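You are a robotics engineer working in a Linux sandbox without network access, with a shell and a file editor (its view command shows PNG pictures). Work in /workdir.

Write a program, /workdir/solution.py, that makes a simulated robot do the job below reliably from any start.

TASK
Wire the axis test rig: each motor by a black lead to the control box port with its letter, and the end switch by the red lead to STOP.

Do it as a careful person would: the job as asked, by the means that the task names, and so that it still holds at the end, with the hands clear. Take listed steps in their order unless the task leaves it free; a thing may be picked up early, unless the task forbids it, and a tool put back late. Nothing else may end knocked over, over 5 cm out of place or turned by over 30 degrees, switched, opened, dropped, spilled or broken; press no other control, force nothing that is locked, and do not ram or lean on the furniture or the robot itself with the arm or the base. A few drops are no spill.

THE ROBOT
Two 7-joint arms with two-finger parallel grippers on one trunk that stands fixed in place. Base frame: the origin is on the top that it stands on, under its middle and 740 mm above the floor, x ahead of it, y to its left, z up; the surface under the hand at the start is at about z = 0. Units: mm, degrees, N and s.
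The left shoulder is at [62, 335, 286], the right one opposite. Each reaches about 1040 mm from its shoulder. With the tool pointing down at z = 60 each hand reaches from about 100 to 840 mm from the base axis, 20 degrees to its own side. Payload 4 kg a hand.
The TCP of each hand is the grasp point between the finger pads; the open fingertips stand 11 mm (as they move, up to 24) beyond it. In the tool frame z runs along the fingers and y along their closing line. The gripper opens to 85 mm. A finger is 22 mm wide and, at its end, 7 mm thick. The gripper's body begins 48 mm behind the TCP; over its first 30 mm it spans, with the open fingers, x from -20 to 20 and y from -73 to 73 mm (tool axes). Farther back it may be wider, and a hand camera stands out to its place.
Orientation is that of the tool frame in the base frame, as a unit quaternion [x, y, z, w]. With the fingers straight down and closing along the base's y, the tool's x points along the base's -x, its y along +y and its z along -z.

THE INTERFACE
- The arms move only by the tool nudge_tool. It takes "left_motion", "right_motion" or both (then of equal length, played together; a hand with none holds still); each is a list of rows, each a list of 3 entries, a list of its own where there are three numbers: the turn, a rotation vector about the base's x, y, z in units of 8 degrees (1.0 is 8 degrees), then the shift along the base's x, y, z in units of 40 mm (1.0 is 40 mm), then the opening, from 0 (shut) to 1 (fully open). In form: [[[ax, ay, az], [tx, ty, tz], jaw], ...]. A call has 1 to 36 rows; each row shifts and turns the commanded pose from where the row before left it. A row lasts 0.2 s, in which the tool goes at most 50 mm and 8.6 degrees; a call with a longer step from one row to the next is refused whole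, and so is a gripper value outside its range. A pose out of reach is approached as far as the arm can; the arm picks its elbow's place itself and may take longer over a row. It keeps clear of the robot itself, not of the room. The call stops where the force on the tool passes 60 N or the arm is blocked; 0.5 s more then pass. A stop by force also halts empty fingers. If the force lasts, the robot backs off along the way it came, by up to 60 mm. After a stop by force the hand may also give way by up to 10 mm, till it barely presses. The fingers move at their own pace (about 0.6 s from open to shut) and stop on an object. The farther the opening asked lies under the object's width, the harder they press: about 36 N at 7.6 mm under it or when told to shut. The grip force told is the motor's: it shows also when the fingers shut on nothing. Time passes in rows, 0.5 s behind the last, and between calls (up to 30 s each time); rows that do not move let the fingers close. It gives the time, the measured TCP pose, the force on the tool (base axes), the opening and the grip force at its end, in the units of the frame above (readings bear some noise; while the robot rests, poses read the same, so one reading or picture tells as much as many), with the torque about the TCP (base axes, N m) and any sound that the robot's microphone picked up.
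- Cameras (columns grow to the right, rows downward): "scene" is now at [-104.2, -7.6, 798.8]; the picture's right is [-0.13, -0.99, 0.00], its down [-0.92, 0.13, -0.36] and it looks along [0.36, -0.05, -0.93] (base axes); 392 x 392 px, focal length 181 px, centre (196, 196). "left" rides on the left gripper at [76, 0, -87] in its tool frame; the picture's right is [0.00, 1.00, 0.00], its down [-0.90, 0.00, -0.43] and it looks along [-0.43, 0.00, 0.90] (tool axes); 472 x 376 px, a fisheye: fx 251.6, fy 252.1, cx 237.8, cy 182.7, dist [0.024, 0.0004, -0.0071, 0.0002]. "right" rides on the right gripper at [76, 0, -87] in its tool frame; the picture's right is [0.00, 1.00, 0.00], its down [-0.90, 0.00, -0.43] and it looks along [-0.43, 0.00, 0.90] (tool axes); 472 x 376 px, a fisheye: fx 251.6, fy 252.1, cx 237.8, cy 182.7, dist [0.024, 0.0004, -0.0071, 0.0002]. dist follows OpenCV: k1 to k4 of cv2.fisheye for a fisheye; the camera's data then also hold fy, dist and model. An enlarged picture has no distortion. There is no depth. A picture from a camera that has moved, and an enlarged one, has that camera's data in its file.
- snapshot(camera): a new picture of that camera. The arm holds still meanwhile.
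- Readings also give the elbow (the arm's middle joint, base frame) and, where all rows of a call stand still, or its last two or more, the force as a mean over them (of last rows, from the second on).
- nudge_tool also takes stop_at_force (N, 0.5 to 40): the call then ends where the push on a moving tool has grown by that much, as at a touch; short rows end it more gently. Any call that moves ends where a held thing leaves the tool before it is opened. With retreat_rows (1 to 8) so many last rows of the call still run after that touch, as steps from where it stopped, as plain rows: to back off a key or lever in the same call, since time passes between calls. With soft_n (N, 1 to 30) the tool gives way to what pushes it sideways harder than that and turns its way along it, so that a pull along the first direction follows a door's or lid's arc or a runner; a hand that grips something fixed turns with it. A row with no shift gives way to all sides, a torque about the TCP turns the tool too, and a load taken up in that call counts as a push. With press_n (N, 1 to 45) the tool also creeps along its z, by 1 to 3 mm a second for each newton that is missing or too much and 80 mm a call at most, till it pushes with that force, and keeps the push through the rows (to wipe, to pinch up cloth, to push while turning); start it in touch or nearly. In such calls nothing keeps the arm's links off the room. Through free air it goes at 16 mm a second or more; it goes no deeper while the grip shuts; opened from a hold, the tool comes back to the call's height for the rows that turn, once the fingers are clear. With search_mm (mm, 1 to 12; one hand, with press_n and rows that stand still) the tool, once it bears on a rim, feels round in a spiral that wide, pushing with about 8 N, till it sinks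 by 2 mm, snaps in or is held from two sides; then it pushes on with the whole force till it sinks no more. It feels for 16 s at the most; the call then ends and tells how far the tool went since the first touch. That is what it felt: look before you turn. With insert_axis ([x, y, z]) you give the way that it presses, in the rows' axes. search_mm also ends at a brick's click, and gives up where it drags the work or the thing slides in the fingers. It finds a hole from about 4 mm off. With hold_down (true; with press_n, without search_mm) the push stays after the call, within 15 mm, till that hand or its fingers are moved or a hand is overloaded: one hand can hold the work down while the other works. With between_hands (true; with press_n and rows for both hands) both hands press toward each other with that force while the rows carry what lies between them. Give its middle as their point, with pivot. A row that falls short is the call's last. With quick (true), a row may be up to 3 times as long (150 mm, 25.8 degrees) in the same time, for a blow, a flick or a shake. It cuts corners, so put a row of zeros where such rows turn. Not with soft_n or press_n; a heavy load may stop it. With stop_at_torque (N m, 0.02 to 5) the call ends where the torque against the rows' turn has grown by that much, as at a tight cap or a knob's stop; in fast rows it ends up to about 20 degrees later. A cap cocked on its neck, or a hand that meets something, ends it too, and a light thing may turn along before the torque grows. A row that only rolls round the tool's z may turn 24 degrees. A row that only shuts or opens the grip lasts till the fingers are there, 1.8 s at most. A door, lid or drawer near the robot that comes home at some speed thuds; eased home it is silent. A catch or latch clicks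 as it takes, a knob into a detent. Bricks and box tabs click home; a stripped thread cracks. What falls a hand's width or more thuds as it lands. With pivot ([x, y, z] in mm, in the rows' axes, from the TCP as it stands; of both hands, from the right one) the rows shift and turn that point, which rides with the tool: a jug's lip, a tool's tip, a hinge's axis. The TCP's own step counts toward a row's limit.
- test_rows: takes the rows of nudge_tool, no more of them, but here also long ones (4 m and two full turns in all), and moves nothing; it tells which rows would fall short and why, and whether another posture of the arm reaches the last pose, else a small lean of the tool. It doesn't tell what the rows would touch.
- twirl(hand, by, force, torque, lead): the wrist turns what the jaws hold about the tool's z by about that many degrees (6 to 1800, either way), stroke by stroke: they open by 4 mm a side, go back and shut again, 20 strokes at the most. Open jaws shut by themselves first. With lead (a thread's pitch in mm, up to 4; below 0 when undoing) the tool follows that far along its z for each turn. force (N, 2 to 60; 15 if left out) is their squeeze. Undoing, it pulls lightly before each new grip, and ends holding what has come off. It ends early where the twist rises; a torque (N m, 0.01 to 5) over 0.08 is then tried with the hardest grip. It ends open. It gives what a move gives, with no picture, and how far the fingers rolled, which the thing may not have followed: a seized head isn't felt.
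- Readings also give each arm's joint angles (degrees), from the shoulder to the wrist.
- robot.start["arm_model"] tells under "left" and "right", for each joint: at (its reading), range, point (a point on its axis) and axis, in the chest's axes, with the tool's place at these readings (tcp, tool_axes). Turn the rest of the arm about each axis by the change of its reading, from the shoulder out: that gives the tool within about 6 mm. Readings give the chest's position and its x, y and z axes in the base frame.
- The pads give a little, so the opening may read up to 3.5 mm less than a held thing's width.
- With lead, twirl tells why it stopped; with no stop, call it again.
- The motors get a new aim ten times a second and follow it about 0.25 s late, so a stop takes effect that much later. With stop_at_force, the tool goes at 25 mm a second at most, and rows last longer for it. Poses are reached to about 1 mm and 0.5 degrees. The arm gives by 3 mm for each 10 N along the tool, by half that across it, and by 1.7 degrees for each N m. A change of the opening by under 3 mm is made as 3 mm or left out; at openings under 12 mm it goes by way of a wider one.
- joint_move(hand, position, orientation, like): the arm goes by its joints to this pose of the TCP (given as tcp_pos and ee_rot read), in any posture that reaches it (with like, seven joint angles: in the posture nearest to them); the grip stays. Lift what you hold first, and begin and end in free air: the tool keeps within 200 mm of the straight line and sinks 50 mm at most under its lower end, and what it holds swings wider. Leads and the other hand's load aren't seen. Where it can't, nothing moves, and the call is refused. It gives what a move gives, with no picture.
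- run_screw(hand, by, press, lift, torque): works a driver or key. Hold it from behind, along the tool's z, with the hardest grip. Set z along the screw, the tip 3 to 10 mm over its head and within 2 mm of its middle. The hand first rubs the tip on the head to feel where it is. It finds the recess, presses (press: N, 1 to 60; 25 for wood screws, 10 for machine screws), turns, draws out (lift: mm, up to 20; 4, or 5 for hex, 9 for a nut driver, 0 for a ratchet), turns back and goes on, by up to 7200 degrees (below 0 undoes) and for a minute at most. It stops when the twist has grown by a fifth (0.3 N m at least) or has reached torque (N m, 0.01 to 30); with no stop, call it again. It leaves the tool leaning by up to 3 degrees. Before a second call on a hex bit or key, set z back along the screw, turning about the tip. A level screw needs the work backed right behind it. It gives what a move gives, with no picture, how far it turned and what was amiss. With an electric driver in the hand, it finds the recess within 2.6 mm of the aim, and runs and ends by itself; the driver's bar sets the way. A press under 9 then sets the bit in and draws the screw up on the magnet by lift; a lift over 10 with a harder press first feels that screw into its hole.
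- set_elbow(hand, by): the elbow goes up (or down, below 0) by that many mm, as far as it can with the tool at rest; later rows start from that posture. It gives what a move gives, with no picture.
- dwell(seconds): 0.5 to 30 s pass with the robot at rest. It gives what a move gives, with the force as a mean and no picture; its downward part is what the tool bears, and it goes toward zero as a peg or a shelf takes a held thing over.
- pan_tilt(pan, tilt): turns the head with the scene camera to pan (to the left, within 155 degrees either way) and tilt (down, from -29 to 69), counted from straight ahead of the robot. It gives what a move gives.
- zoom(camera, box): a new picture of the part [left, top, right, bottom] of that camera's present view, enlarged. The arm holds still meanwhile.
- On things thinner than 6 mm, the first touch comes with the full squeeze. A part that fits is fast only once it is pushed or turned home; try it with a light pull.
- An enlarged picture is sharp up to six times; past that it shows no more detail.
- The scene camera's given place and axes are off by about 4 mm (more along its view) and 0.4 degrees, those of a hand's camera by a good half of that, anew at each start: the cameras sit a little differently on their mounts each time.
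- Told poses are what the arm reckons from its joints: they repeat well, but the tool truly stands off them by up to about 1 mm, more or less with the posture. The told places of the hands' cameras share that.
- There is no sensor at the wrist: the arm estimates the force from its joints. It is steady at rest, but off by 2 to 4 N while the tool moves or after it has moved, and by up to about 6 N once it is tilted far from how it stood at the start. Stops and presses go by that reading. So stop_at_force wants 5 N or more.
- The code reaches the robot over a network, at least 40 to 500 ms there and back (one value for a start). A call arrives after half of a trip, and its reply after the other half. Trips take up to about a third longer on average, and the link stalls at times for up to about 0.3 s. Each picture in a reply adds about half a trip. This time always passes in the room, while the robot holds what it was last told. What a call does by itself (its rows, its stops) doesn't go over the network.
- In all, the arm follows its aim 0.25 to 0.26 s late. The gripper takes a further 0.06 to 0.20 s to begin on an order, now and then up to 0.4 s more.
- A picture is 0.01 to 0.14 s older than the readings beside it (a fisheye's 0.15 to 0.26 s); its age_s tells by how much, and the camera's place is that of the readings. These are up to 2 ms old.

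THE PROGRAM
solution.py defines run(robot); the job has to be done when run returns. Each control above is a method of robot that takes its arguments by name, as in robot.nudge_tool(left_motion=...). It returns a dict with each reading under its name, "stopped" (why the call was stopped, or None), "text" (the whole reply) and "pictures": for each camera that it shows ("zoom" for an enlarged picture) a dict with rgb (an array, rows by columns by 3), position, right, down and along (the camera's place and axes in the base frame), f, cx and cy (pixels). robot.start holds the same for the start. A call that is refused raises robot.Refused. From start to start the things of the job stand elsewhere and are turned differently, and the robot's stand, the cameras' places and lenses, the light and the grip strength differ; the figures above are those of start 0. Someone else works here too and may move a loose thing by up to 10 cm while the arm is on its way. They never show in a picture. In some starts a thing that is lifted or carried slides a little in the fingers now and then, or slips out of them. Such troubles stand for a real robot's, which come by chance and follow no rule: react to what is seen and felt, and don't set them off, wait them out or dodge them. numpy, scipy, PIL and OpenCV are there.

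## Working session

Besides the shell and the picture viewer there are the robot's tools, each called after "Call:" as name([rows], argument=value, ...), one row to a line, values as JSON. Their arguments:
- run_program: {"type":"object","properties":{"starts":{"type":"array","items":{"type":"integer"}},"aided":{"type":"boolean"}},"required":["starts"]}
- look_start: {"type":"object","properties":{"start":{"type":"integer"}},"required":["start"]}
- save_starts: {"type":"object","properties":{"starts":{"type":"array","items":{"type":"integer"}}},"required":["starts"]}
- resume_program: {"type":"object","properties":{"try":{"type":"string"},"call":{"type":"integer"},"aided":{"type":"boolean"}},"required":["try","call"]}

Start 0 reads:
time: 0.0
left_tcp_pos: [453.2, 77.7, 332.3]
left_ee_rot: [0.0, 1.0, 0.0, 0.0]
left_force: [0.0, 0.0, 0.0]
left_torque: [0.0, 0.0, 0.0]
left_gripper_width: 85.3
left_gripper_force: 0.0
left_joint angles: [22.0, 22.7, -16.5, 74.4, 6.3, 83.8, 142.0]
left_elbow: [211.0, 274.8, 675.1]
right_tcp_pos: [473.9, -410.3, 264.0]
right_ee_rot: [0.002, 1.0, 0.001, -0.001]
right_force: [0.0, 0.0, 0.0]
right_torque: [0.0, 0.0, 0.0]
right_gripper_width: 85.3
right_gripper_force: 0.1
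right_joint angles: [26.5, 23.1, 53.9, 94.5, -19.4, 72.5, -149.0]
right_elbow: [216.1, -260.9, 671.1]
chest position: [0.1, -0.1, 285.8]
chest axes: [[1.0, -0.0002, 0.0], [0.0002, 1.0, 0.0], [0.0, 0.0, 1.0]]
head pan, tilt: [-7.7, 68.8]
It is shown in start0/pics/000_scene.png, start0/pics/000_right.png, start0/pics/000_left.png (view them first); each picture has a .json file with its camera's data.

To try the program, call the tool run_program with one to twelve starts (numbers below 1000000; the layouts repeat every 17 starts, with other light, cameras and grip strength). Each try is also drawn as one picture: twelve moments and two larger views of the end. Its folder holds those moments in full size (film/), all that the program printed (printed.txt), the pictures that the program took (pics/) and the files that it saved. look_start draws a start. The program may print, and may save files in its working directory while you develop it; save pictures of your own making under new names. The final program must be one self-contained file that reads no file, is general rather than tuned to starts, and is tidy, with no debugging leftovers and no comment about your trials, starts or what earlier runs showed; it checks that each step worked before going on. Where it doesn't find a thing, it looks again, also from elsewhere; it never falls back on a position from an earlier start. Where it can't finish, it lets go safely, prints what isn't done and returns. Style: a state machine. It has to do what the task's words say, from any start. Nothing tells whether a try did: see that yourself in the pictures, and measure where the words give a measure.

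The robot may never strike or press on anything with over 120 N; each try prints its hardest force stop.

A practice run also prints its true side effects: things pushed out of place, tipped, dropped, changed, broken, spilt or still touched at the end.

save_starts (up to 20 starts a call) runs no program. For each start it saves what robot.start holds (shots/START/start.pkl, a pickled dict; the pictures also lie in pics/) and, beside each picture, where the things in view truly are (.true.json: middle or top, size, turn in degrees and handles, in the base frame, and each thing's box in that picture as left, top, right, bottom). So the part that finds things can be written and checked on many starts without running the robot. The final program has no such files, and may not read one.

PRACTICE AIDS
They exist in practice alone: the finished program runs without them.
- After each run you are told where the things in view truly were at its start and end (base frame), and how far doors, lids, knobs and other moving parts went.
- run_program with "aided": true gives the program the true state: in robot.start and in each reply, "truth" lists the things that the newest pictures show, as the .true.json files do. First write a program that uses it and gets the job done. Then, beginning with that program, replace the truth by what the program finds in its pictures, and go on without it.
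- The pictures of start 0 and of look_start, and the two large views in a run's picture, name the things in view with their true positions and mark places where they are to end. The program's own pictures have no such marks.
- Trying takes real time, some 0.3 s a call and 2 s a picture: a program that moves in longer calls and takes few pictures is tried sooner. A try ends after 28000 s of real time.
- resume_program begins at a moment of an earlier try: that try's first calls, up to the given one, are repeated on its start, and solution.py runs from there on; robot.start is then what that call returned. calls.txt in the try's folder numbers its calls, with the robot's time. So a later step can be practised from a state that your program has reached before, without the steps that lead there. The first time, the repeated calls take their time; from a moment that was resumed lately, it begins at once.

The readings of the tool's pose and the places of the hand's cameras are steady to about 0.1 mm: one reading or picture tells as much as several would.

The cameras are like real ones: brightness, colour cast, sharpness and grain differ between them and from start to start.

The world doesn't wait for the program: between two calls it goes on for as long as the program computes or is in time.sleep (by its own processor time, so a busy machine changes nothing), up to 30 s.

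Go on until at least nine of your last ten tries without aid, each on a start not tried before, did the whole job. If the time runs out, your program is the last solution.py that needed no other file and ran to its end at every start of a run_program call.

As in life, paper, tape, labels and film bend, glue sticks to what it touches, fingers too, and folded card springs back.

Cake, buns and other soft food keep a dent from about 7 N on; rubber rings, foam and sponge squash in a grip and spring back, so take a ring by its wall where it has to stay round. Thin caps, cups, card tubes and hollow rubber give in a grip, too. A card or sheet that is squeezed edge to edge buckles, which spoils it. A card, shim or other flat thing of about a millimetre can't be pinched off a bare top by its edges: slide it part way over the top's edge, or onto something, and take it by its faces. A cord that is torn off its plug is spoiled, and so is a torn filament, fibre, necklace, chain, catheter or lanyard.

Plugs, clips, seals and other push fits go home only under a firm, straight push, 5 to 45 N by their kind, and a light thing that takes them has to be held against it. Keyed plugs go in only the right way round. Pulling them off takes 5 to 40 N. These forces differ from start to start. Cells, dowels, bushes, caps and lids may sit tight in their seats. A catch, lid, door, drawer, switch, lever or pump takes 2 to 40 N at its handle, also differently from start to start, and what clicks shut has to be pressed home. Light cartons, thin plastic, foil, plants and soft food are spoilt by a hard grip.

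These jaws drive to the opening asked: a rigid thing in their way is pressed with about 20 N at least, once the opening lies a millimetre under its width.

```bash
cd /workdir; ls -laR . | head -50; cat start0/pics/*.json; nproc; free -g; python3 -c "import sys, cv2, numpy, scipy; print(sys.version, cv2.__version__, numpy.__version__, scipy.__version__)"; pip list 2>/dev/null
```

```text
.:
total 16
drwxr-xr-x  4 agent agent 4096 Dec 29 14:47 .
drwxr-xr-x 22 root  root  4096 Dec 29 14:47 ..
drwxr-xr-x  2 agent agent 4096 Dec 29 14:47 pics
drwxr-xr-x  3 agent agent 4096 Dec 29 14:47 start0

./pics:
total 8
drwxr-xr-x 2 agent agent 4096 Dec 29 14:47 .
drwxr-xr-x 4 agent agent 4096 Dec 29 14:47 ..

./start0:
total 12
drwxr-xr-x 3 agent agent 4096 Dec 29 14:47 .
drwxr-xr-x 4 agent agent 4096 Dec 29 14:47 ..
drwxr-xr-x 2 agent agent 4096 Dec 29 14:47 pics

./start0/pics:
total 712
drwxr-xr-x 2 agent agent   4096 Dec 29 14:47 .
drwxr-xr-x 3 agent agent   4096 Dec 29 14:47 ..
-rw-r--r-- 1 agent agent    264 Jan  1  1970 000_left.json
-rw-r--r-- 1 agent agent 284329 Jan  1  1970 000_left.png
-rw-r--r-- 1 agent agent    268 Jan  1  1970 000_right.json
-rw-r--r-- 1 agent agent 211771 Jan  1  1970 000_right.png
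-rw-r--r-- 1 agent agent    195 Jan  1  1970 000_scene.json
-rw-r--r-- 1 agent agent 206608 Jan  1  1970 000_scene.png
{"position": [378.3, 76.4, 419.3], "right": [0.0006, 1.0, 0.001], "down": [0.9024, -0.001, 0.4309], "along": [0.4309, 0.0007, -0.9024], "f": 251.6, "cx": 237.8, "cy": 182.7, "fy": 252.1, "dist": [0.024, 0.0004, -0.0071, 0.0002], "model": "fisheye", "age_s": 0.233}{"position": [398.9, -410.7, 350.2], "right": [0.0032, 1.0, 0.0016], "down": [0.9034, -0.0036, 0.4288], "along": [0.4288, 0.0001, -0.9034], "f": 251.6, "cx": 237.8, "cy": 182.7, "fy": 252.1, "dist": [0.024, 0.0004, -0.0071, 0.0002], "model": "fisheye", "age_s": 0.234}{"position": [-104.2, -7.6, 798.8], "right": [-0.1347, -0.9909, 0.0], "down": [-0.9235, 0.1256, -0.3624], "along": [0.3591, -0.0488, -0.932], "f": 181.4, "cx": 196.0, "cy": 196.0, "age_s": 0.034}2
               total        used        free      shared  buff/cache   available
Mem:               3           0           3           0           0           3
Swap:              0           0           0
3.13.15 (main, Aug  5 2026, 12:25:43) [GCC 15.3.0] 4.12.0 2.3.5 1.16.1
```

View /workdir/start0/pics/000_scene.png

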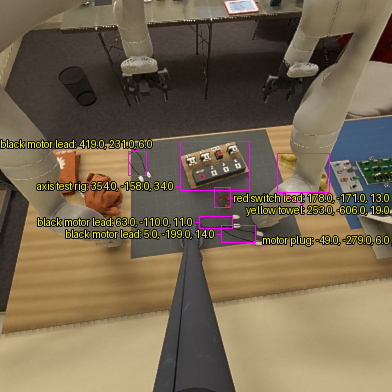

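View /workdir/start0/pics/000_right.png

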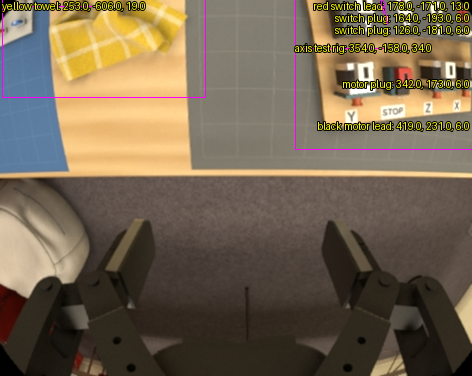

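View /workdir/start0/pics/000_left.png

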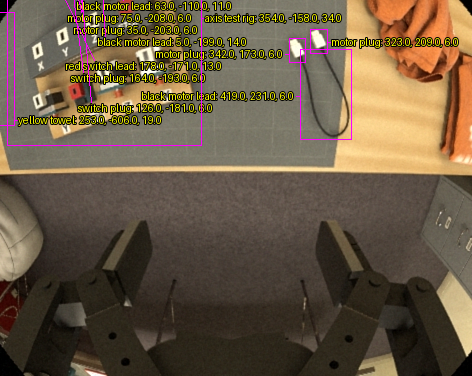

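Call:
save_starts(starts=[0,1,2,3,4,5,6,7,8,9,10,11,12,13,14,15,16])

```text
shots/0: start.pkl, pics/000_scene.true.json, pics/000_right.true.json, pics/000_left.true.json
shots/1: start.pkl, pics/000_scene.true.json, pics/000_right.true.json, pics/000_left.true.json
shots/2: start.pkl, pics/000_scene.true.json, pics/000_right.true.json, pics/000_left.true.json
shots/3: start.pkl, pics/000_scene.true.json, pics/000_right.true.json, pics/000_left.true.json
shots/4: start.pkl, pics/000_scene.true.json, pics/000_right.true.json, pics/000_left.true.json
shots/5: start.pkl, pics/000_scene.true.json, pics/000_right.true.json, pics/000_left.true.json
shots/6: start.pkl, pics/000_scene.true.json, pics/000_right.true.json, pics/000_left.true.json
shots/7: start.pkl, pics/000_scene.true.json, pics/000_right.true.json, pics/000_left.true.json
shots/8: start.pkl, pics/000_scene.true.json, pics/000_right.true.json, pics/000_left.true.json
shots/9: start.pkl, pics/000_scene.true.json, pics/000_right.true.json, pics/000_left.true.json
shots/10: start.pkl, pics/000_scene.true.json, pics/000_right.true.json, pics/000_left.true.json
shots/11: start.pkl, pics/000_scene.true.json, pics/000_right.true.json, pics/000_left.true.json
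shots/12: start.pkl, pics/000_scene.true.json, pics/000_right.true.json, pics/000_left.true.json
shots/13: start.pkl, pics/000_scene.true.json, pics/000_right.true.json, pics/000_left.true.json
shots/14: start.pkl, pics/000_scene.true.json, pics/000_right.true.json, pics/000_left.true.json
shots/15: start.pkl, pics/000_scene.true.json, pics/000_right.true.json, pics/000_left.true.json
shots/16: start.pkl, pics/000_scene.true.json, pics/000_right.true.json, pics/000_left.true.json
```

Call:
look_start(start=1)

```text
time: 0.0
left_tcp_pos: [409.5, 511.7, 358.1]
left_ee_rot: [0.0, 1.0, 0.0, 0.001]
left_force: [0.0, 0.0, 0.0]
left_torque: [0.0, 0.0, 0.0]
left_gripper_width: 85.3
left_gripper_force: 0.0
left_joint angles: [8.9, 13.1, 47.4, 85.9, -9.7, 85.2, -141.4]
left_elbow: [159.9, 322.0, 694.8]
right_tcp_pos: [375.7, 22.6, 324.4]
right_ee_rot: [0.0, 1.0, 0.0, 0.0]
right_force: [0.0, 0.0, 0.0]
right_torque: [0.0, 0.0, 0.0]
right_gripper_width: 85.3
right_gripper_force: 0.1
right_joint angles: [48.9, 22.5, 1.3, 74.9, -0.5, 82.6, 132.4]
right_elbow: [169.9, -211.8, 674.2]
chest position: [-0.0, 0.1, 286.0]
chest axes: [[1.0, -0.0002, 0.0], [0.0002, 1.0, 0.0], [0.0, 0.0, 1.0]]
head pan, tilt: [14.9, 65.2]
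pictures: runs/002_start1/pics/000_scene.png, runs/002_start1/pics/000_right.png, runs/002_start1/pics/000_left.png
```

```bash
cd /workdir; ls -R shots/0 runs; cat shots/0/pics/000_scene.true.json; echo; python3 -c "
import pickle
d=pickle.load(open('shots/0/start.pkl','rb'))
for k,v in d.items():
    if k=='pictures':
        for c,p in v.items(): print(c,{a:(b if a!='rgb' else b.shape) for a,b in p.items()})
    else: print(k,repr(v))
"
```

```text
runs:
002_start1

runs/002_start1:
pics

runs/002_start1/pics:
000_left.json
000_left.png
000_right.json
000_right.png
000_scene.json
000_scene.png

shots/0:
pics
start.pkl

shots/0/pics:
000_left.json
000_left.png
000_left.true.json
000_right.json
000_right.png
000_right.true.json
000_scene.json
000_scene.png
000_scene.true.json
{"time_s": 0.0, "things": [{"name": "black motor lead", "centre": [63.0, -110.0, 11.0], "corners": [[81.0, -51.0, 7.0], [51.0, -49.0, 25.0], [37.0, -186.0, 6.0], [77.0, -191.0, 6.0]], "top_z": 29.0, "box": [199, 216, 232, 228]}, {"name": "motor plug", "centre": [75.0, -208.0, 6.0], "size": [11.0, 16.0, 37.0], "yaw": -15.0, "tilt": 90, "foot_top_z": [0.0, 11.0]}, {"name": "motor plug", "centre": [35.0, -203.0, 6.0], "size": [11.0, 16.0, 37.0], "yaw": 79.0, "tilt": 90, "foot_top_z": [0.0, 11.0]}, {"name": "black motor lead", "centre": [5.0, -199.0, 14.0], "corners": [[41.0, -143.0, 14.0], [22.0, -139.0, 33.0], [-42.0, -263.0, 6.0], [-5.0, -279.0, 6.0]], "top_z": 37.0, "box": [221, 225, 255, 242]}, {"name": "motor plug", "centre": [-49.0, -279.0, 6.0], "size": [11.0, 16.0, 37.0], "yaw": -73.0, "tilt": 90, "foot_top_z": [0.0, 11.0], "box": [253, 241, 262, 245]}, {"name": "black motor lead", "centre": [419.0, 231.0, 6.0], "corners": [[482.0, 241.0, 8.0], [462.0, 273.0, 2.0], [339.0, 217.0, 6.0], [357.0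, 181.0, 5.0]], "top_z": 11.0, "box": [128, 151, 146, 175]}, {"name": "motor plug", "centre": [342.0, 173.0, 6.0], "size": [11.0, 16.0, 37.0], "yaw": 161.0, "tilt": 90, "foot_top_z": [0.0, 11.0]}, {"name": "motor plug", "centre": [323.0, 209.0, 6.0], "size": [11.0, 16.0, 37.0], "yaw": 161.0, "tilt": 90, "foot_top_z": [0.0, 11.0]}, {"name": "red switch lead", "centre": [178.0, -171.0, 13.0], "corners": [[212.0, -185.0, 22.0], [180.0, -133.0, 6.0], [132.0, -164.0, 6.0], [196.0, -202.0, 30.0]], "top_z": 35.0, "box": [214, 187, 230, 207]}, {"name": "switch plug", "centre": [164.0, -193.0, 6.0], "size": [11.0, 13.0, 37.0], "yaw": 71.0, "tilt": 89, "foot_top_z": [0.0, 12.0]}, {"name": "switch plug", "centre": [126.0, -181.0, 6.0], "size": [11.0, 13.0, 37.0], "yaw": 27.0, "tilt": 90, "foot_top_z": [0.0, 11.0]}, {"name": "axis test rig", "centre": [354.0, -158.0, 34.0], "size": [300.0, 190.0, 68.0], "yaw": 101.0, "tilt": 0, "foot_top_z": [0.0, 68.0], "box": [180, 141, 249, 190]}, {"name": "yellow towel", "centre": [253.0, -606.0, 19.0], "corners": [[392.0, -663.0, 15.0], [376.0, -507.0, 4.0], [158.0, -563.0, 27.0], [150.0, -661.0, 19.0]], "top_z": 61.0, "own_corners": [[196.0, -553.0, 1.0], [156.0, -627.0, 1.0], [375.0, -639.0, 1.0], [322.0, -476.0, 1.0]], "lies_open": 0.27, "box": [277, 153, 329, 192]}]}
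stopped None
text 'time: 0.0\nleft_tcp_pos: [453.2, 77.7, 332.3]\nleft_ee_rot: [0.0, 1.0, 0.0, 0.0]\nleft_force: [0.0, 0.0, 0.0]\nleft_torque: [0.0, 0.0, 0.0]\nleft_gripper_width: 85.3\nleft_gripper_force: 0.0\nleft_joint angles: [22.0, 22.7, -16.5, 74.4, 6.3, 83.8, 142.0]\nleft_elbow: [211.0, 274.8, 675.1]\nright_tcp_pos: [473.9, -410.3, 264.0]\nright_ee_rot: [0.002, 1.0, 0.001, -0.001]\nright_force: [0.0, 0.0, 0.0]\nright_torque: [0.0, 0.0, 0.0]\nright_gripper_width: 85.3\nright_gripper_force: 0.1\nright_joint angles: [26.5, 23.1, 53.9, 94.5, -19.4, 72.5, -149.0]\nright_elbow: [216.1, -260.9, 671.1]\nchest position: [0.1, -0.1, 285.8]\nchest axes: [[1.0, -0.0002, 0.0], [0.0002, 1.0, 0.0], [0.0, 0.0, 1.0]]\nhead pan, tilt: [-7.7, 68.8]'
time 0.0
left_tcp_pos [453.2, 77.7, 332.3]
left_ee_rot [0.0, 1.0, 0.0, 0.0]
left_force [0.0, 0.0, 0.0]
left_torque [0.0, 0.0, 0.0]
left_gripper_width 85.3
left_gripper_force 0.0
left_joint angles [22.0, 22.7, -16.5, 74.4, 6.3, 83.8, 142.0]
left_elbow [211.0, 274.8, 675.1]
right_tcp_pos [473.9, -410.3, 264.0]
right_ee_rot [0.002, 1.0, 0.001, -0.001]
right_force [0.0, 0.0, 0.0]
right_torque [0.0, 0.0, 0.0]
right_gripper_width 85.3
right_gripper_force 0.1
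right_joint angles [26.5, 23.1, 53.9, 94.5, -19.4, 72.5, -149.0]
right_elbow [216.1, -260.9, 671.1]
chest position [0.1, -0.1, 285.8]
chest axes [[1.0, -0.0002, 0.0], [0.0002, 1.0, 0.0], [0.0, 0.0, 1.0]]
head pan, tilt [-7.7, 68.8]
scene {'position': array([-104.2,   -7.6,  798.8]), 'right': array([-0.1347, -0.9909,  0.    ]), 'down': array([-0.9235,  0.1256, -0.3624]), 'along': array([ 0.3591, -0.0488, -0.932 ]), 'f': 181.4, 'cx': 196.0, 'cy': 196.0, 'age_s': 0.034, 'rgb': (392, 392, 3)}
right {'position': array([ 398.9, -410.7,  350.2]), 'right': array([0.0032, 1.    , 0.0016]), 'down': array([ 0.9034, -0.0036,  0.4288]), 'along': array([ 4.288e-01,  1.000e-04, -9.034e-01]), 'f': 251.6, 'cx': 237.8, 'cy': 182.7, 'fy': 252.1, 'dist': array([ 0.024 ,  0.0004, -0.0071,  0.0002]), 'model': 'fisheye', 'age_s': 0.234, 'rgb': (376, 472, 3)}
left {'position': array([378.3,  76.4, 419.3]), 'right': array([6.e-04, 1.e+00, 1.e-03]), 'down': array([ 0.9024, -0.001 ,  0.4309]), 'along': array([ 4.309e-01,  7.000e-04, -9.024e-01]), 'f': 251.6, 'cx': 237.8, 'cy': 182.7, 'fy': 252.1, 'dist': array([ 0.024 ,  0.0004, -0.0071,  0.0002]), 'model': 'fisheye', 'age_s': 0.233, 'rgb': (376, 472, 3)}
arm_model {'left': {'at': [21.98, 22.66, -16.51, 74.4, 6.33, 83.83, 142.04], 'range': [[-175.0, 175.0], [-126.0, 126.0], [-175.0, 175.0], [2.0, 145.0], [-175.0, 175.0], [-117.0, 117.0], [-175.0, 175.0]], 'point': [[60.0, 330.0, -128.3], [62.0, 335.0, 0.0], [139.5, 310.6, 194.2], [210.9, 275.2, 389.0], [370.4, 142.7, 367.3], [453.3, 77.8, 355.9], [453.2, 77.7, 188.4]], 'axis': [[0.0, 0.0, -1.0], [0.3743, 0.9273, 0.0], [0.3572, -0.1442, 0.9228], [0.602, 0.791, -0.1094], [0.7839, -0.6115, -0.1076], [0.6151, 0.7885, 0.0003], [0.0, 0.0003, -1.0]], 'slides': [False, False, False, False, False, False, False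], 'tcp': [453.2, 77.8, 46.4], 'tool_axes': [[-1.0, 0.0, 0.0], [0.0, 1.0, 0.0003], [0.0, 0.0003, -1.0]]}, 'right': {'at': [26.51, 23.13, 53.86, 94.5, -19.42, 72.5, -149.01], 'range': [[-175.0, 175.0], [-126.0, 126.0], [-175.0, 175.0], [2.0, 145.0], [-175.0, 175.0], [-117.0, 117.0], [-175.0, 175.0]], 'point': [[60.0, -330.0, -128.3], [62.4, -334.8, 0.0], [139.2, -303.6, 193.5], [215.7, -261.3, 384.9], [388.3, -358.5, 319.7], [474.8, -410.6, 287.6], [474.5, -410.3, 120.2]], 'axis': [[0.0, 0.0, 1.0], [-0.4463, 0.8949, 0.0], [-0.3516, -0.1753, -0.9196], [0.4013, 0.8592, -0.3173], [-0.8156, 0.4929, 0.3031], [0.5171, 0.8559, -0.0004], [0.0024, -0.001, 1.0]], 'slides': [False, False, False, False, False, False, False], 'tcp': [474.1, -410.1, -21.9], 'tool_axes': [[-1.0, 0.0027, 0.0024], [0.0027, 1.0, 0.001], [-0.0024, 0.001, -1.0]]}}
```

View /workdir/runs/002_start1/pics/000_scene.png

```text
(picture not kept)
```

```bash
cd /workdir; mkdir -p dev; cat > dev/m1.py <<'E'
import pickle, json, numpy as np, cv2
ims=[]
for s in range(17):
    d=pickle.load(open(f'shots/{s}/start.pkl','rb'))
    im=d['pictures']['scene']['rgb'].copy()
    im=cv2.resize(im[60:330,20:372],None,fx=1.6,fy=1.6,interpolation=cv2.INTER_CUBIC)
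    cv2.putText(im,str(s),(5,25),0,0.9,(255,255,0),2)
    ims.append(im)
    seen={}
    for c in ['scene','left','right']:
        for t in json.load(open(f'shots/{s}/pics/000_{c}.true.json'))['things']:
            seen[(t['name'],tuple(t['centre']))]=t
    print('==',s,d['head pan, tilt'],d['left_tcp_pos'],d['right_tcp_pos'],d['pictures']['scene']['position'], d['pictures']['scene']['f'])
    for (n,c),t in seen.items():
        print('   ',n,c,t.get('size',''),t.get('yaw',''),t.get('tilt',''),t.get('top_z',''))
ims.append(np.zeros_like(ims[0]))
for k in range(2):
    m=np.vstack([np.hstack(ims[k*9+r*3:k*9+r*3+3]) for r in range(3)])
    cv2.imwrite(f'dev/mont{k}.png',m[...,::-1])
E
python3 dev/m1.py
```

```text
== 0 [-7.7, 68.8] [453.2, 77.7, 332.3] [473.9, -410.3, 264.0] [-104.2   -7.6  798.8] 181.4
    black motor lead (63.0, -110.0, 11.0)    29.0
    motor plug (75.0, -208.0, 6.0) [11.0, 16.0, 37.0] -15.0 90 
    motor plug (35.0, -203.0, 6.0) [11.0, 16.0, 37.0] 79.0 90 
    black motor lead (5.0, -199.0, 14.0)    37.0
    motor plug (-49.0, -279.0, 6.0) [11.0, 16.0, 37.0] -73.0 90 
    black motor lead (419.0, 231.0, 6.0)    11.0
    motor plug (342.0, 173.0, 6.0) [11.0, 16.0, 37.0] 161.0 90 
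    motor plug (323.0, 209.0, 6.0) [11.0, 16.0, 37.0] 161.0 90 
    red switch lead (178.0, -171.0, 13.0)    35.0
    switch plug (164.0, -193.0, 6.0) [11.0, 13.0, 37.0] 71.0 89 
    switch plug (126.0, -181.0, 6.0) [11.0, 13.0, 37.0] 27.0 90 
    axis test rig (354.0, -158.0, 34.0) [300.0, 190.0, 68.0] 101.0 0 
    yellow towel (253.0, -606.0, 19.0)    61.0
== 1 [14.9, 65.2] [409.5, 511.7, 358.1] [375.7, 22.6, 324.4] [-101.1   15.7  802.4] 168.8
    black motor lead (49.0, 176.0, 17.0)    50.0
    motor plug (77.0, 83.0, 6.0) [11.0, 16.0, 37.0] -123.0 90 
    motor plug (38.0, 86.0, 6.0) [11.0, 16.0, 37.0] 117.0 90 
    black motor lead (-31.0, 189.0, 17.0)    47.0
    motor plug (-9.0, 95.0, 6.0) [11.0, 16.0, 37.0] 10.0 90 
    black motor lead (475.0, 512.0, 5.0)    9.0
    motor plug (385.0, 477.0, 6.0) [11.0, 16.0, 37.0] 145.0 90 
    motor plug (377.0, 515.0, 6.0) [11.0, 16.0, 37.0] 149.0 90 
    red switch lead (173.0, 21.0, 11.0)    34.0
    switch plug (156.0, -6.0, 6.0) [11.0, 13.0, 37.0] 68.0 89 
    switch plug (118.0, 8.0, 6.0) [11.0, 13.0, 37.0] 57.0 90 
    axis test rig (364.0, 182.0, 34.0) [300.0, 190.0, 68.0] 112.0 0 
    orange t-shirt (256.0, 693.0, 30.0)    88.0
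== 2 [-6.8, 68.8] [459.1, -27.9, 362.8] [416.2, -350.0, 317.9] [-104.1   -6.7  798.8] 179.2
    black motor lead (78.0, -122.0, 21.0)    48.0
    motor plug (77.0, -150.0, 6.0) [11.0, 16.0, 37.0] 103.0 89 
    motor plug (38.0, -160.0, 6.0) [11.0, 16.0, 37.0] -45.0 90 
    black motor lead (-61.0, -150.0, 6.0)    11.0
    black motor lead (360.0, 83.0, 4.0)    6.0
    motor plug (273.0, 127.0, 6.0) [11.0, 16.0, 37.0] 97.0 90 
    motor plug (297.0, 158.0, 6.0) [11.0, 16.0, 37.0] 103.0 90 
    red switch lead (178.0, -135.0, 13.0)    25.0
    switch plug (187.0, -223.0, 6.0) [11.0, 13.0, 37.0] -26.0 90 
    switch plug (146.0, -221.0, 6.0) [11.0, 13.0, 37.0] -168.0 90 
    axis test rig (356.0, -159.0, 34.0) [300.0, 190.0, 68.0] 70.0 0 
    yellow towel (253.0, -606.0, 19.0)    61.0
== 3 [-13.0, 65.3] [444.0, 116.5, 286.9] [478.9, -258.2, 341.8] [-99.5 -14.  799.7] 196.2
    black motor lead (466.0, -12.0, 5.0)    12.0
    motor plug (424.0, 77.0, 6.0) [11.0, 16.0, 37.0] 172.0 90 
    motor plug (463.0, 85.0, 6.0) [11.0, 16.0, 37.0] 143.0 90 
    black motor lead (503.0, 7.0, 11.0)    26.0
    motor plug (504.0, 106.0, 6.0) [11.0, 16.0, 37.0] 124.0 90 
    motor plug (542.0, 95.0, 6.0) [11.0, 16.0, 37.0] 117.0 90 
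    black motor lead (6.0, -234.0, 5.0)    9.0
    motor plug (84.0, -201.0, 6.0) [11.0, 16.0, 37.0] 80.0 90 
    motor plug (101.0, -237.0, 6.0) [11.0, 16.0, 37.0] 6.0 90 
    red switch lead (347.0, 47.0, 16.0)    33.0
    switch plug (344.0, 131.0, 6.0) [11.0, 13.0, 37.0] 177.0 90 
    switch plug (384.0, 127.0, 6.0) [11.0, 13.0, 37.0] -5.0 90 
    axis test rig (196.0, 37.0, 34.0) [300.0, 190.0, 68.0] -85.0 0 
== 4 [-16.0, 68.8] [434.1, 151.2, 328.8] [409.5, -208.9, 360.0] [-105.8  -15.6  798.8] 155.3
    black motor lead (435.0, 142.0, 8.0)    18.0
    motor plug (416.0, 237.0, 6.0) [11.0, 16.0, 37.0] 46.0 90 
    motor plug (456.0, 237.0, 6.0) [11.0, 16.0, 37.0] 23.0 90 
    black motor lead (518.0, 123.0, 5.0)    8.0
    motor plug (512.0, 220.0, 6.0) [11.0, 16.0, 37.0] 37.0 90 
    motor plug (552.0, 215.0, 6.0) [11.0, 16.0, 37.0] 41.0 90 
    black motor lead (-4.0, -225.0, 10.0)    24.0
    motor plug (79.0, -215.0, 6.0) [11.0, 16.0, 37.0] 67.0 90 
    motor plug (87.0, -255.0, 6.0) [11.0, 16.0, 37.0] -13.0 90 
    red switch lead (403.0, 58.0, 9.0)    23.0
    switch plug (355.0, 144.0, 6.0) [11.0, 13.0, 37.0] -173.0 90 
    switch plug (394.0, 155.0, 6.0) [11.0, 13.0, 37.0] 110.0 91 
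    axis test rig (180.0, 6.0, 34.0) [300.0, 190.0, 68.0] -93.0 0 
    orange t-shirt (245.0, -443.0, 30.0)    88.0
== 5 [-11.6, 59.6] [433.6, 153.1, 294.9] [461.3, -287.5, 329.0] [-93.7 -13.6 808.7] 156.8
    black motor lead (437.0, 81.0, 12.0)    29.0
    motor plug (420.0, 176.0, 6.0) [11.0, 16.0, 37.0] 41.0 90 
    motor plug (460.0, 176.0, 6.0) [11.0, 16.0, 37.0] 15.0 90 
    black motor lead (577.0, 97.0, 16.0)    44.0
    motor plug (512.0, 170.0, 6.0) [11.0, 16.0, 37.0] -142.0 90 
    motor plug (548.0, 188.0, 6.0) [11.0, 16.0, 37.0] 150.0 90 
    black motor lead (20.0, -217.0, 7.0)    12.0
    motor plug (97.0, -171.0, 6.0) [11.0, 16.0, 37.0] 86.0 90 
    motor plug (115.0, -208.0, 6.0) [11.0, 16.0, 37.0] 1.0 90 
    red switch lead (396.0, 142.0, 4.0)    7.0
    switch plug (347.0, 227.0, 6.0) [11.0, 13.0, 37.0] -167.0 90 
    switch plug (385.0, 240.0, 6.0) [11.0, 13.0, 37.0] 178.0 90 
    axis test rig (189.0, 51.0, 34.0) [300.0, 190.0, 68.0] -80.0 0 
    orange t-shirt (245.0, -493.0, 30.0)    88.0
== 6 [-16.1, 63.0] [443.6, 121.6, 299.8] [484.9, -245.9, 268.2] [-98.8 -17.7 804.9] 152.0
    black motor lead (437.0, 83.0, 7.0)    11.0
    motor plug (417.0, 171.0, 6.0) [11.0, 16.0, 37.0] 156.0 90 
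    motor plug (457.0, 176.0, 6.0) [11.0, 16.0, 37.0] 71.0 90 
    black motor lead (552.0, -8.0, 4.0)    6.0
    motor plug (497.0, 72.0, 6.0) [11.0, 16.0, 37.0] 68.0 90 
    motor plug (534.0, 89.0, 6.0) [11.0, 16.0, 37.0] 74.0 90 
    black motor lead (74.0, -174.0, 3.0)    6.0
    motor plug (166.0, -151.0, 6.0) [11.0, 16.0, 37.0] -174.0 89 
    motor plug (171.0, -190.0, 6.0) [11.0, 16.0, 37.0] 37.0 90 
    red switch lead (351.0, 45.0, 8.0)    17.0
    switch plug (342.0, 103.0, 6.0) [11.0, 13.0, 37.0] -88.0 90 
    switch plug (382.0, 105.0, 6.0) [11.0, 13.0, 37.0] 34.0 90 
    axis test rig (185.0, 72.0, 34.0) [300.0, 190.0, 68.0] -79.0 0 
    orange t-shirt (245.0, -493.0, 30.0)    88.0
== 7 [1.9, 65.5] [396.4, 232.7, 361.1] [452.6, -80.4, 360.9] [-99.4   2.  802.2] 193.5
    black motor lead (450.0, 257.0, 15.0)    31.0
    motor plug (441.0, 325.0, 6.0) [11.0, 16.0, 37.0] -158.0 90 
    motor plug (481.0, 328.0, 6.0) [11.0, 16.0, 37.0] -60.0 90 
    black motor lead (573.0, 120.0, 4.0)    6.0
    motor plug (514.0, 197.0, 6.0) [11.0, 16.0, 37.0] 72.0 90 
    motor plug (549.0, 216.0, 6.0) [11.0, 16.0, 37.0] 80.0 90 
    black motor lead (0.0, -119.0, 12.0)    25.0
    motor plug (77.0, -162.0, 6.0) [11.0, 16.0, 37.0] 16.0 90 
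    motor plug (54.0, -196.0, 6.0) [11.0, 16.0, 37.0] -90.0 90 
    red switch lead (363.0, 201.0, 10.0)    25.0
    switch plug (303.0, 266.0, 6.0) [11.0, 13.0, 37.0] -72.0 89 
    switch plug (341.0, 279.0, 6.0) [11.0, 13.0, 37.0] 110.0 90 
    axis test rig (178.0, 52.0, 34.0) [300.0, 190.0, 68.0] -83.0 0 
== 8 [0.7, 68.8] [470.4, 272.4, 297.5] [426.7, -170.8, 319.1] [-1.036e+02  6.000e-01  7.988e+02] 178.9
    black motor lead (445.0, 131.0, 12.0)    30.0
    motor plug (420.0, 226.0, 6.0) [11.0, 16.0, 37.0] 174.0 90 
    motor plug (460.0, 226.0, 6.0) [11.0, 16.0, 37.0] 133.0 90 
    black motor lead (532.0, 47.0, 14.0)    38.0
    motor plug (494.0, 137.0, 6.0) [11.0, 16.0, 37.0] -167.0 90 
    motor plug (534.0, 143.0, 6.0) [11.0, 16.0, 37.0] 139.0 90 
    black motor lead (-15.0, -176.0, 8.0)    18.0
    motor plug (71.0, -208.0, 6.0) [11.0, 16.0, 37.0] 138.0 90 
    motor plug (51.0, -244.0, 6.0) [11.0, 16.0, 37.0] -62.0 90 
    red switch lead (336.0, 8.0, 13.0)    34.0
    switch plug (323.0, 106.0, 6.0) [11.0, 13.0, 37.0] 176.0 90 
    switch plug (363.0, 101.0, 6.0) [11.0, 13.0, 37.0] 135.0 90 
    axis test rig (192.0, 108.0, 34.0) [300.0, 190.0, 68.0] -88.0 0 
    orange t-shirt (245.0, -443.0, 30.0)    88.0
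== 9 [-22.1, 67.2] [459.0, -4.0, 362.9] [479.5, -397.3, 269.6] [-105.9  -22.   800.4] 146.4
    black motor lead (96.0, -166.0, 12.0)    27.0
    motor plug (78.0, -221.0, 6.0) [11.0, 16.0, 37.0] 74.0 89 
    motor plug (39.0, -212.0, 6.0) [11.0, 16.0, 37.0] 169.0 90 
    black motor lead (-27.0, -183.0, 16.0)    33.0
    black motor lead (309.0, 166.0, 15.0)    41.0
    motor plug (228.0, 121.0, 6.0) [11.0, 16.0, 37.0] 151.0 90 
    motor plug (211.0, 157.0, 6.0) [11.0, 16.0, 37.0] 122.0 90 
    red switch lead (165.0, -211.0, 17.0)    47.0
    switch plug (162.0, -260.0, 6.0) [11.0, 13.0, 37.0] -14.0 90 
    switch plug (122.0, -254.0, 6.0) [11.0, 13.0, 37.0] -145.0 90 
    axis test rig (345.0, -158.0, 34.0) [300.0, 190.0, 68.0] 119.0 0 
    yellow towel (253.0, -606.0, 19.0)    61.0
== 10 [-6.1, 68.8] [410.1, 208.0, 361.4] [425.9, -171.8, 301.7] [-104.    -6.   798.9] 193.0
    black motor lead (385.0, 130.0, 6.0)    8.0
    motor plug (370.0, 226.0, 6.0) [11.0, 16.0, 37.0] 68.0 90 
    motor plug (410.0, 226.0, 6.0) [11.0, 16.0, 37.0] 46.0 90 
    black motor lead (437.0, 176.0, 5.0)    9.0
    motor plug (443.0, 274.0, 6.0) [11.0, 16.0, 37.0] -10.0 90 
    motor plug (481.0, 263.0, 6.0) [11.0, 16.0, 37.0] 51.0 90 
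    black motor lead (42.0, -194.0, 8.0)    16.0
    motor plug (131.0, -210.0, 6.0) [11.0, 16.0, 37.0] 49.0 90 
    motor plug (121.0, -249.0, 6.0) [11.0, 16.0, 37.0] -34.0 90 
    red switch lead (321.0, 157.0, 5.0)    8.0
    switch plug (288.0, 248.0, 6.0) [11.0, 13.0, 37.0] 50.0 90 
    switch plug (327.0, 255.0, 6.0) [11.0, 13.0, 37.0] 50.0 90 
    axis test rig (172.0, 19.0, 34.0) [300.0, 190.0, 68.0] -87.0 0 
    orange t-shirt (195.0, -443.0, 30.0)    88.0
== 11 [6.1, 67.5] [469.4, 273.3, 292.4] [452.4, -82.7, 262.9] [-102.3    6.2  800.1] 154.9
    black motor lead (432.0, 193.0, 7.0)    15.0
    motor plug (417.0, 289.0, 6.0) [11.0, 16.0, 37.0] -5.0 90 
    motor plug (457.0, 288.0, 6.0) [11.0, 16.0, 37.0] 51.0 90 
    black motor lead (518.0, 170.0, 6.0)    10.0
    motor plug (508.0, 266.0, 6.0) [11.0, 16.0, 37.0] 40.0 90 
    motor plug (548.0, 264.0, 6.0) [11.0, 16.0, 37.0] 41.0 90 
    black motor lead (46.0, -198.0, 4.0)    6.0
    motor plug (132.0, -153.0, 6.0) [11.0, 16.0, 37.0] -25.0 90 
    motor plug (144.0, -191.0, 6.0) [11.0, 16.0, 37.0] -23.0 90 
    red switch lead (364.0, 109.0, 5.0)    9.0
    switch plug (359.0, 206.0, 6.0) [11.0, 13.0, 37.0] 30.0 90 
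    switch plug (398.0, 201.0, 6.0) [11.0, 13.0, 37.0] 26.0 90 
    axis test rig (213.0, 56.0, 34.0) [300.0, 190.0, 68.0] -100.0 0 
    orange t-shirt (245.0, -393.0, 30.0)    88.0
== 12 [-15.4, 57.1] [430.9, 161.3, 361.3] [405.2, -217.0, 357.9] [-92.  -18.7 811.7] 188.6
    black motor lead (436.0, 80.0, 5.0)    8.0
    motor plug (420.0, 176.0, 6.0) [11.0, 16.0, 37.0] 45.0 90 
    motor plug (460.0, 176.0, 6.0) [11.0, 16.0, 37.0] 49.0 90 
    black motor lead (519.0, -19.0, 6.0)    13.0
    motor plug (491.0, 73.0, 6.0) [11.0, 16.0, 37.0] 51.0 90 
    motor plug (530.0, 78.0, 6.0) [11.0, 16.0, 37.0] 47.0 90 
    black motor lead (174.0, -165.0, 4.0)    7.0
    motor plug (265.0, -200.0, 6.0) [11.0, 16.0, 37.0] -78.0 90 
    motor plug (244.0, -234.0, 6.0) [11.0, 16.0, 37.0] -71.0 90 
    red switch lead (378.0, 8.0, 5.0)    8.0
    switch plug (358.0, 103.0, 6.0) [11.0, 13.0, 37.0] 37.0 90 
    switch plug (398.0, 105.0, 6.0) [11.0, 13.0, 37.0] 44.0 90 
    axis test rig (204.0, 47.0, 34.0) [300.0, 190.0, 68.0] -85.0 0 
== 13 [2.1, 63.7] [455.5, 296.6, 272.3] [448.6, -100.2, 297.9] [-97.2   2.3 804.1] 159.3
    black motor lead (443.0, 181.0, 14.0)    36.0
    motor plug (420.0, 276.0, 6.0) [11.0, 16.0, 37.0] -177.0 90 
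    motor plug (460.0, 276.0, 6.0) [11.0, 16.0, 37.0] 131.0 90 
    black motor lead (475.0, 126.0, 9.0)    20.0
    motor plug (490.0, 215.0, 6.0) [11.0, 16.0, 37.0] 139.0 90 
    motor plug (529.0, 206.0, 6.0) [11.0, 16.0, 37.0] 51.0 90 
    black motor lead (95.0, -185.0, 12.0)    27.0
    motor plug (161.0, -126.0, 6.0) [11.0, 16.0, 37.0] 166.0 90 
    motor plug (185.0, -159.0, 6.0) [11.0, 16.0, 37.0] -29.0 90 
    red switch lead (308.0, 272.0, 12.0)    20.0
    switch plug (338.0, 353.0, 6.0) [11.0, 13.0, 37.0] 157.0 90 
    switch plug (375.0, 338.0, 6.0) [11.0, 13.0, 37.0] 40.0 90 
    axis test rig (202.0, 81.0, 34.0) [300.0, 190.0, 68.0] -77.0 0 
    orange t-shirt (245.0, -393.0, 30.0)    88.0
== 14 [-7.3, 55.0] [432.6, 156.8, 292.8] [515.0, -313.0, 291.4] [-87.7  -9.3 814.5] 179.8
    black motor lead (414.0, 25.0, 10.0)    27.0
    motor plug (426.0, 123.0, 6.0) [11.0, 16.0, 37.0] 153.0 90 
    motor plug (463.0, 108.0, 6.0) [11.0, 16.0, 37.0] 70.0 92 
    black motor lead (499.0, 112.0, 5.0)    14.0
    motor plug (469.0, 206.0, 6.0) [11.0, 16.0, 37.0] -44.0 90 
    motor plug (508.0, 209.0, 6.0) [11.0, 16.0, 37.0] 64.0 90 
    black motor lead (165.0, -240.0, 9.0)    18.0
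    motor plug (245.0, -281.0, 6.0) [11.0, 16.0, 37.0] 29.0 90 
    motor plug (224.0, -315.0, 6.0) [11.0, 16.0, 37.0] -57.0 90 
    red switch lead (345.0, 158.0, 5.0)    8.0
    switch plug (333.0, 255.0, 6.0) [11.0, 13.0, 37.0] 35.0 90 
    switch plug (373.0, 252.0, 6.0) [11.0, 13.0, 37.0] 45.0 90 
    axis test rig (191.0, 4.0, 34.0) [300.0, 190.0, 68.0] -100.0 0 
    orange t-shirt (245.0, -493.0, 30.0)    88.0
== 15 [1.3, 63.2] [416.8, 194.2, 356.7] [447.4, -105.9, 254.6] [-96.5   1.5 804.6] 149.8
    black motor lead (443.0, 181.0, 6.0)    11.0
    motor plug (416.0, 273.0, 6.0) [11.0, 16.0, 37.0] 51.0 90 
    motor plug (455.0, 278.0, 6.0) [11.0, 16.0, 37.0] 45.0 90 
    black motor lead (502.0, 164.0, 19.0)    46.0
    motor plug (512.0, 258.0, 6.0) [11.0, 16.0, 37.0] -173.0 90 
    motor plug (551.0, 249.0, 6.0) [11.0, 16.0, 37.0] 111.0 90 
    black motor lead (145.0, -220.0, 16.0)    34.0
    motor plug (208.0, -170.0, 6.0) [11.0, 16.0, 37.0] 177.0 90 
    motor plug (228.0, -205.0, 6.0) [11.0, 16.0, 37.0] -103.0 90 
    red switch lead (343.0, 78.0, 5.0)    8.0
    switch plug (327.0, 174.0, 6.0) [11.0, 13.0, 37.0] 34.0 90 
    switch plug (367.0, 174.0, 6.0) [11.0, 13.0, 37.0] 39.0 90 
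    axis test rig (167.0, 56.0, 34.0) [300.0, 190.0, 68.0] -85.0 0 
    orange t-shirt (245.0, -393.0, 30.0)    88.0
== 16 [3.4, 68.8] [456.2, 294.9, 337.5] [435.1, -146.4, 320.6] [-103.8    3.3  798.8] 148.0
    black motor lead (439.0, 124.0, 6.0)    10.0
    motor plug (418.0, 219.0, 6.0) [11.0, 16.0, 37.0] 45.0 90 
    motor plug (457.0, 221.0, 6.0) [11.0, 16.0, 37.0] 46.0 90 
    black motor lead (530.0, 118.0, 5.0)    9.0
    motor plug (500.0, 210.0, 6.0) [11.0, 16.0, 37.0] 52.0 90 
    motor plug (540.0, 216.0, 6.0) [11.0, 16.0, 37.0] 56.0 90 
    black motor lead (56.0, -228.0, 4.0)    6.0
    motor plug (132.0, -168.0, 6.0) [11.0, 16.0, 37.0] -17.0 90 
    motor plug (151.0, -204.0, 6.0) [11.0, 16.0, 37.0] -11.0 90 
    red switch lead (307.0, 287.0, 10.0)    27.0
    switch plug (296.0, 375.0, 6.0) [11.0, 13.0, 37.0] -176.0 90 
    switch plug (337.0, 376.0, 6.0) [11.0, 13.0, 37.0] 0.0 90 
    orange t-shirt (245.0, -393.0, 30.0)    88.0
    axis test rig (195.0, 88.0, 34.0) [300.0, 190.0, 68.0] -74.0 0 
```

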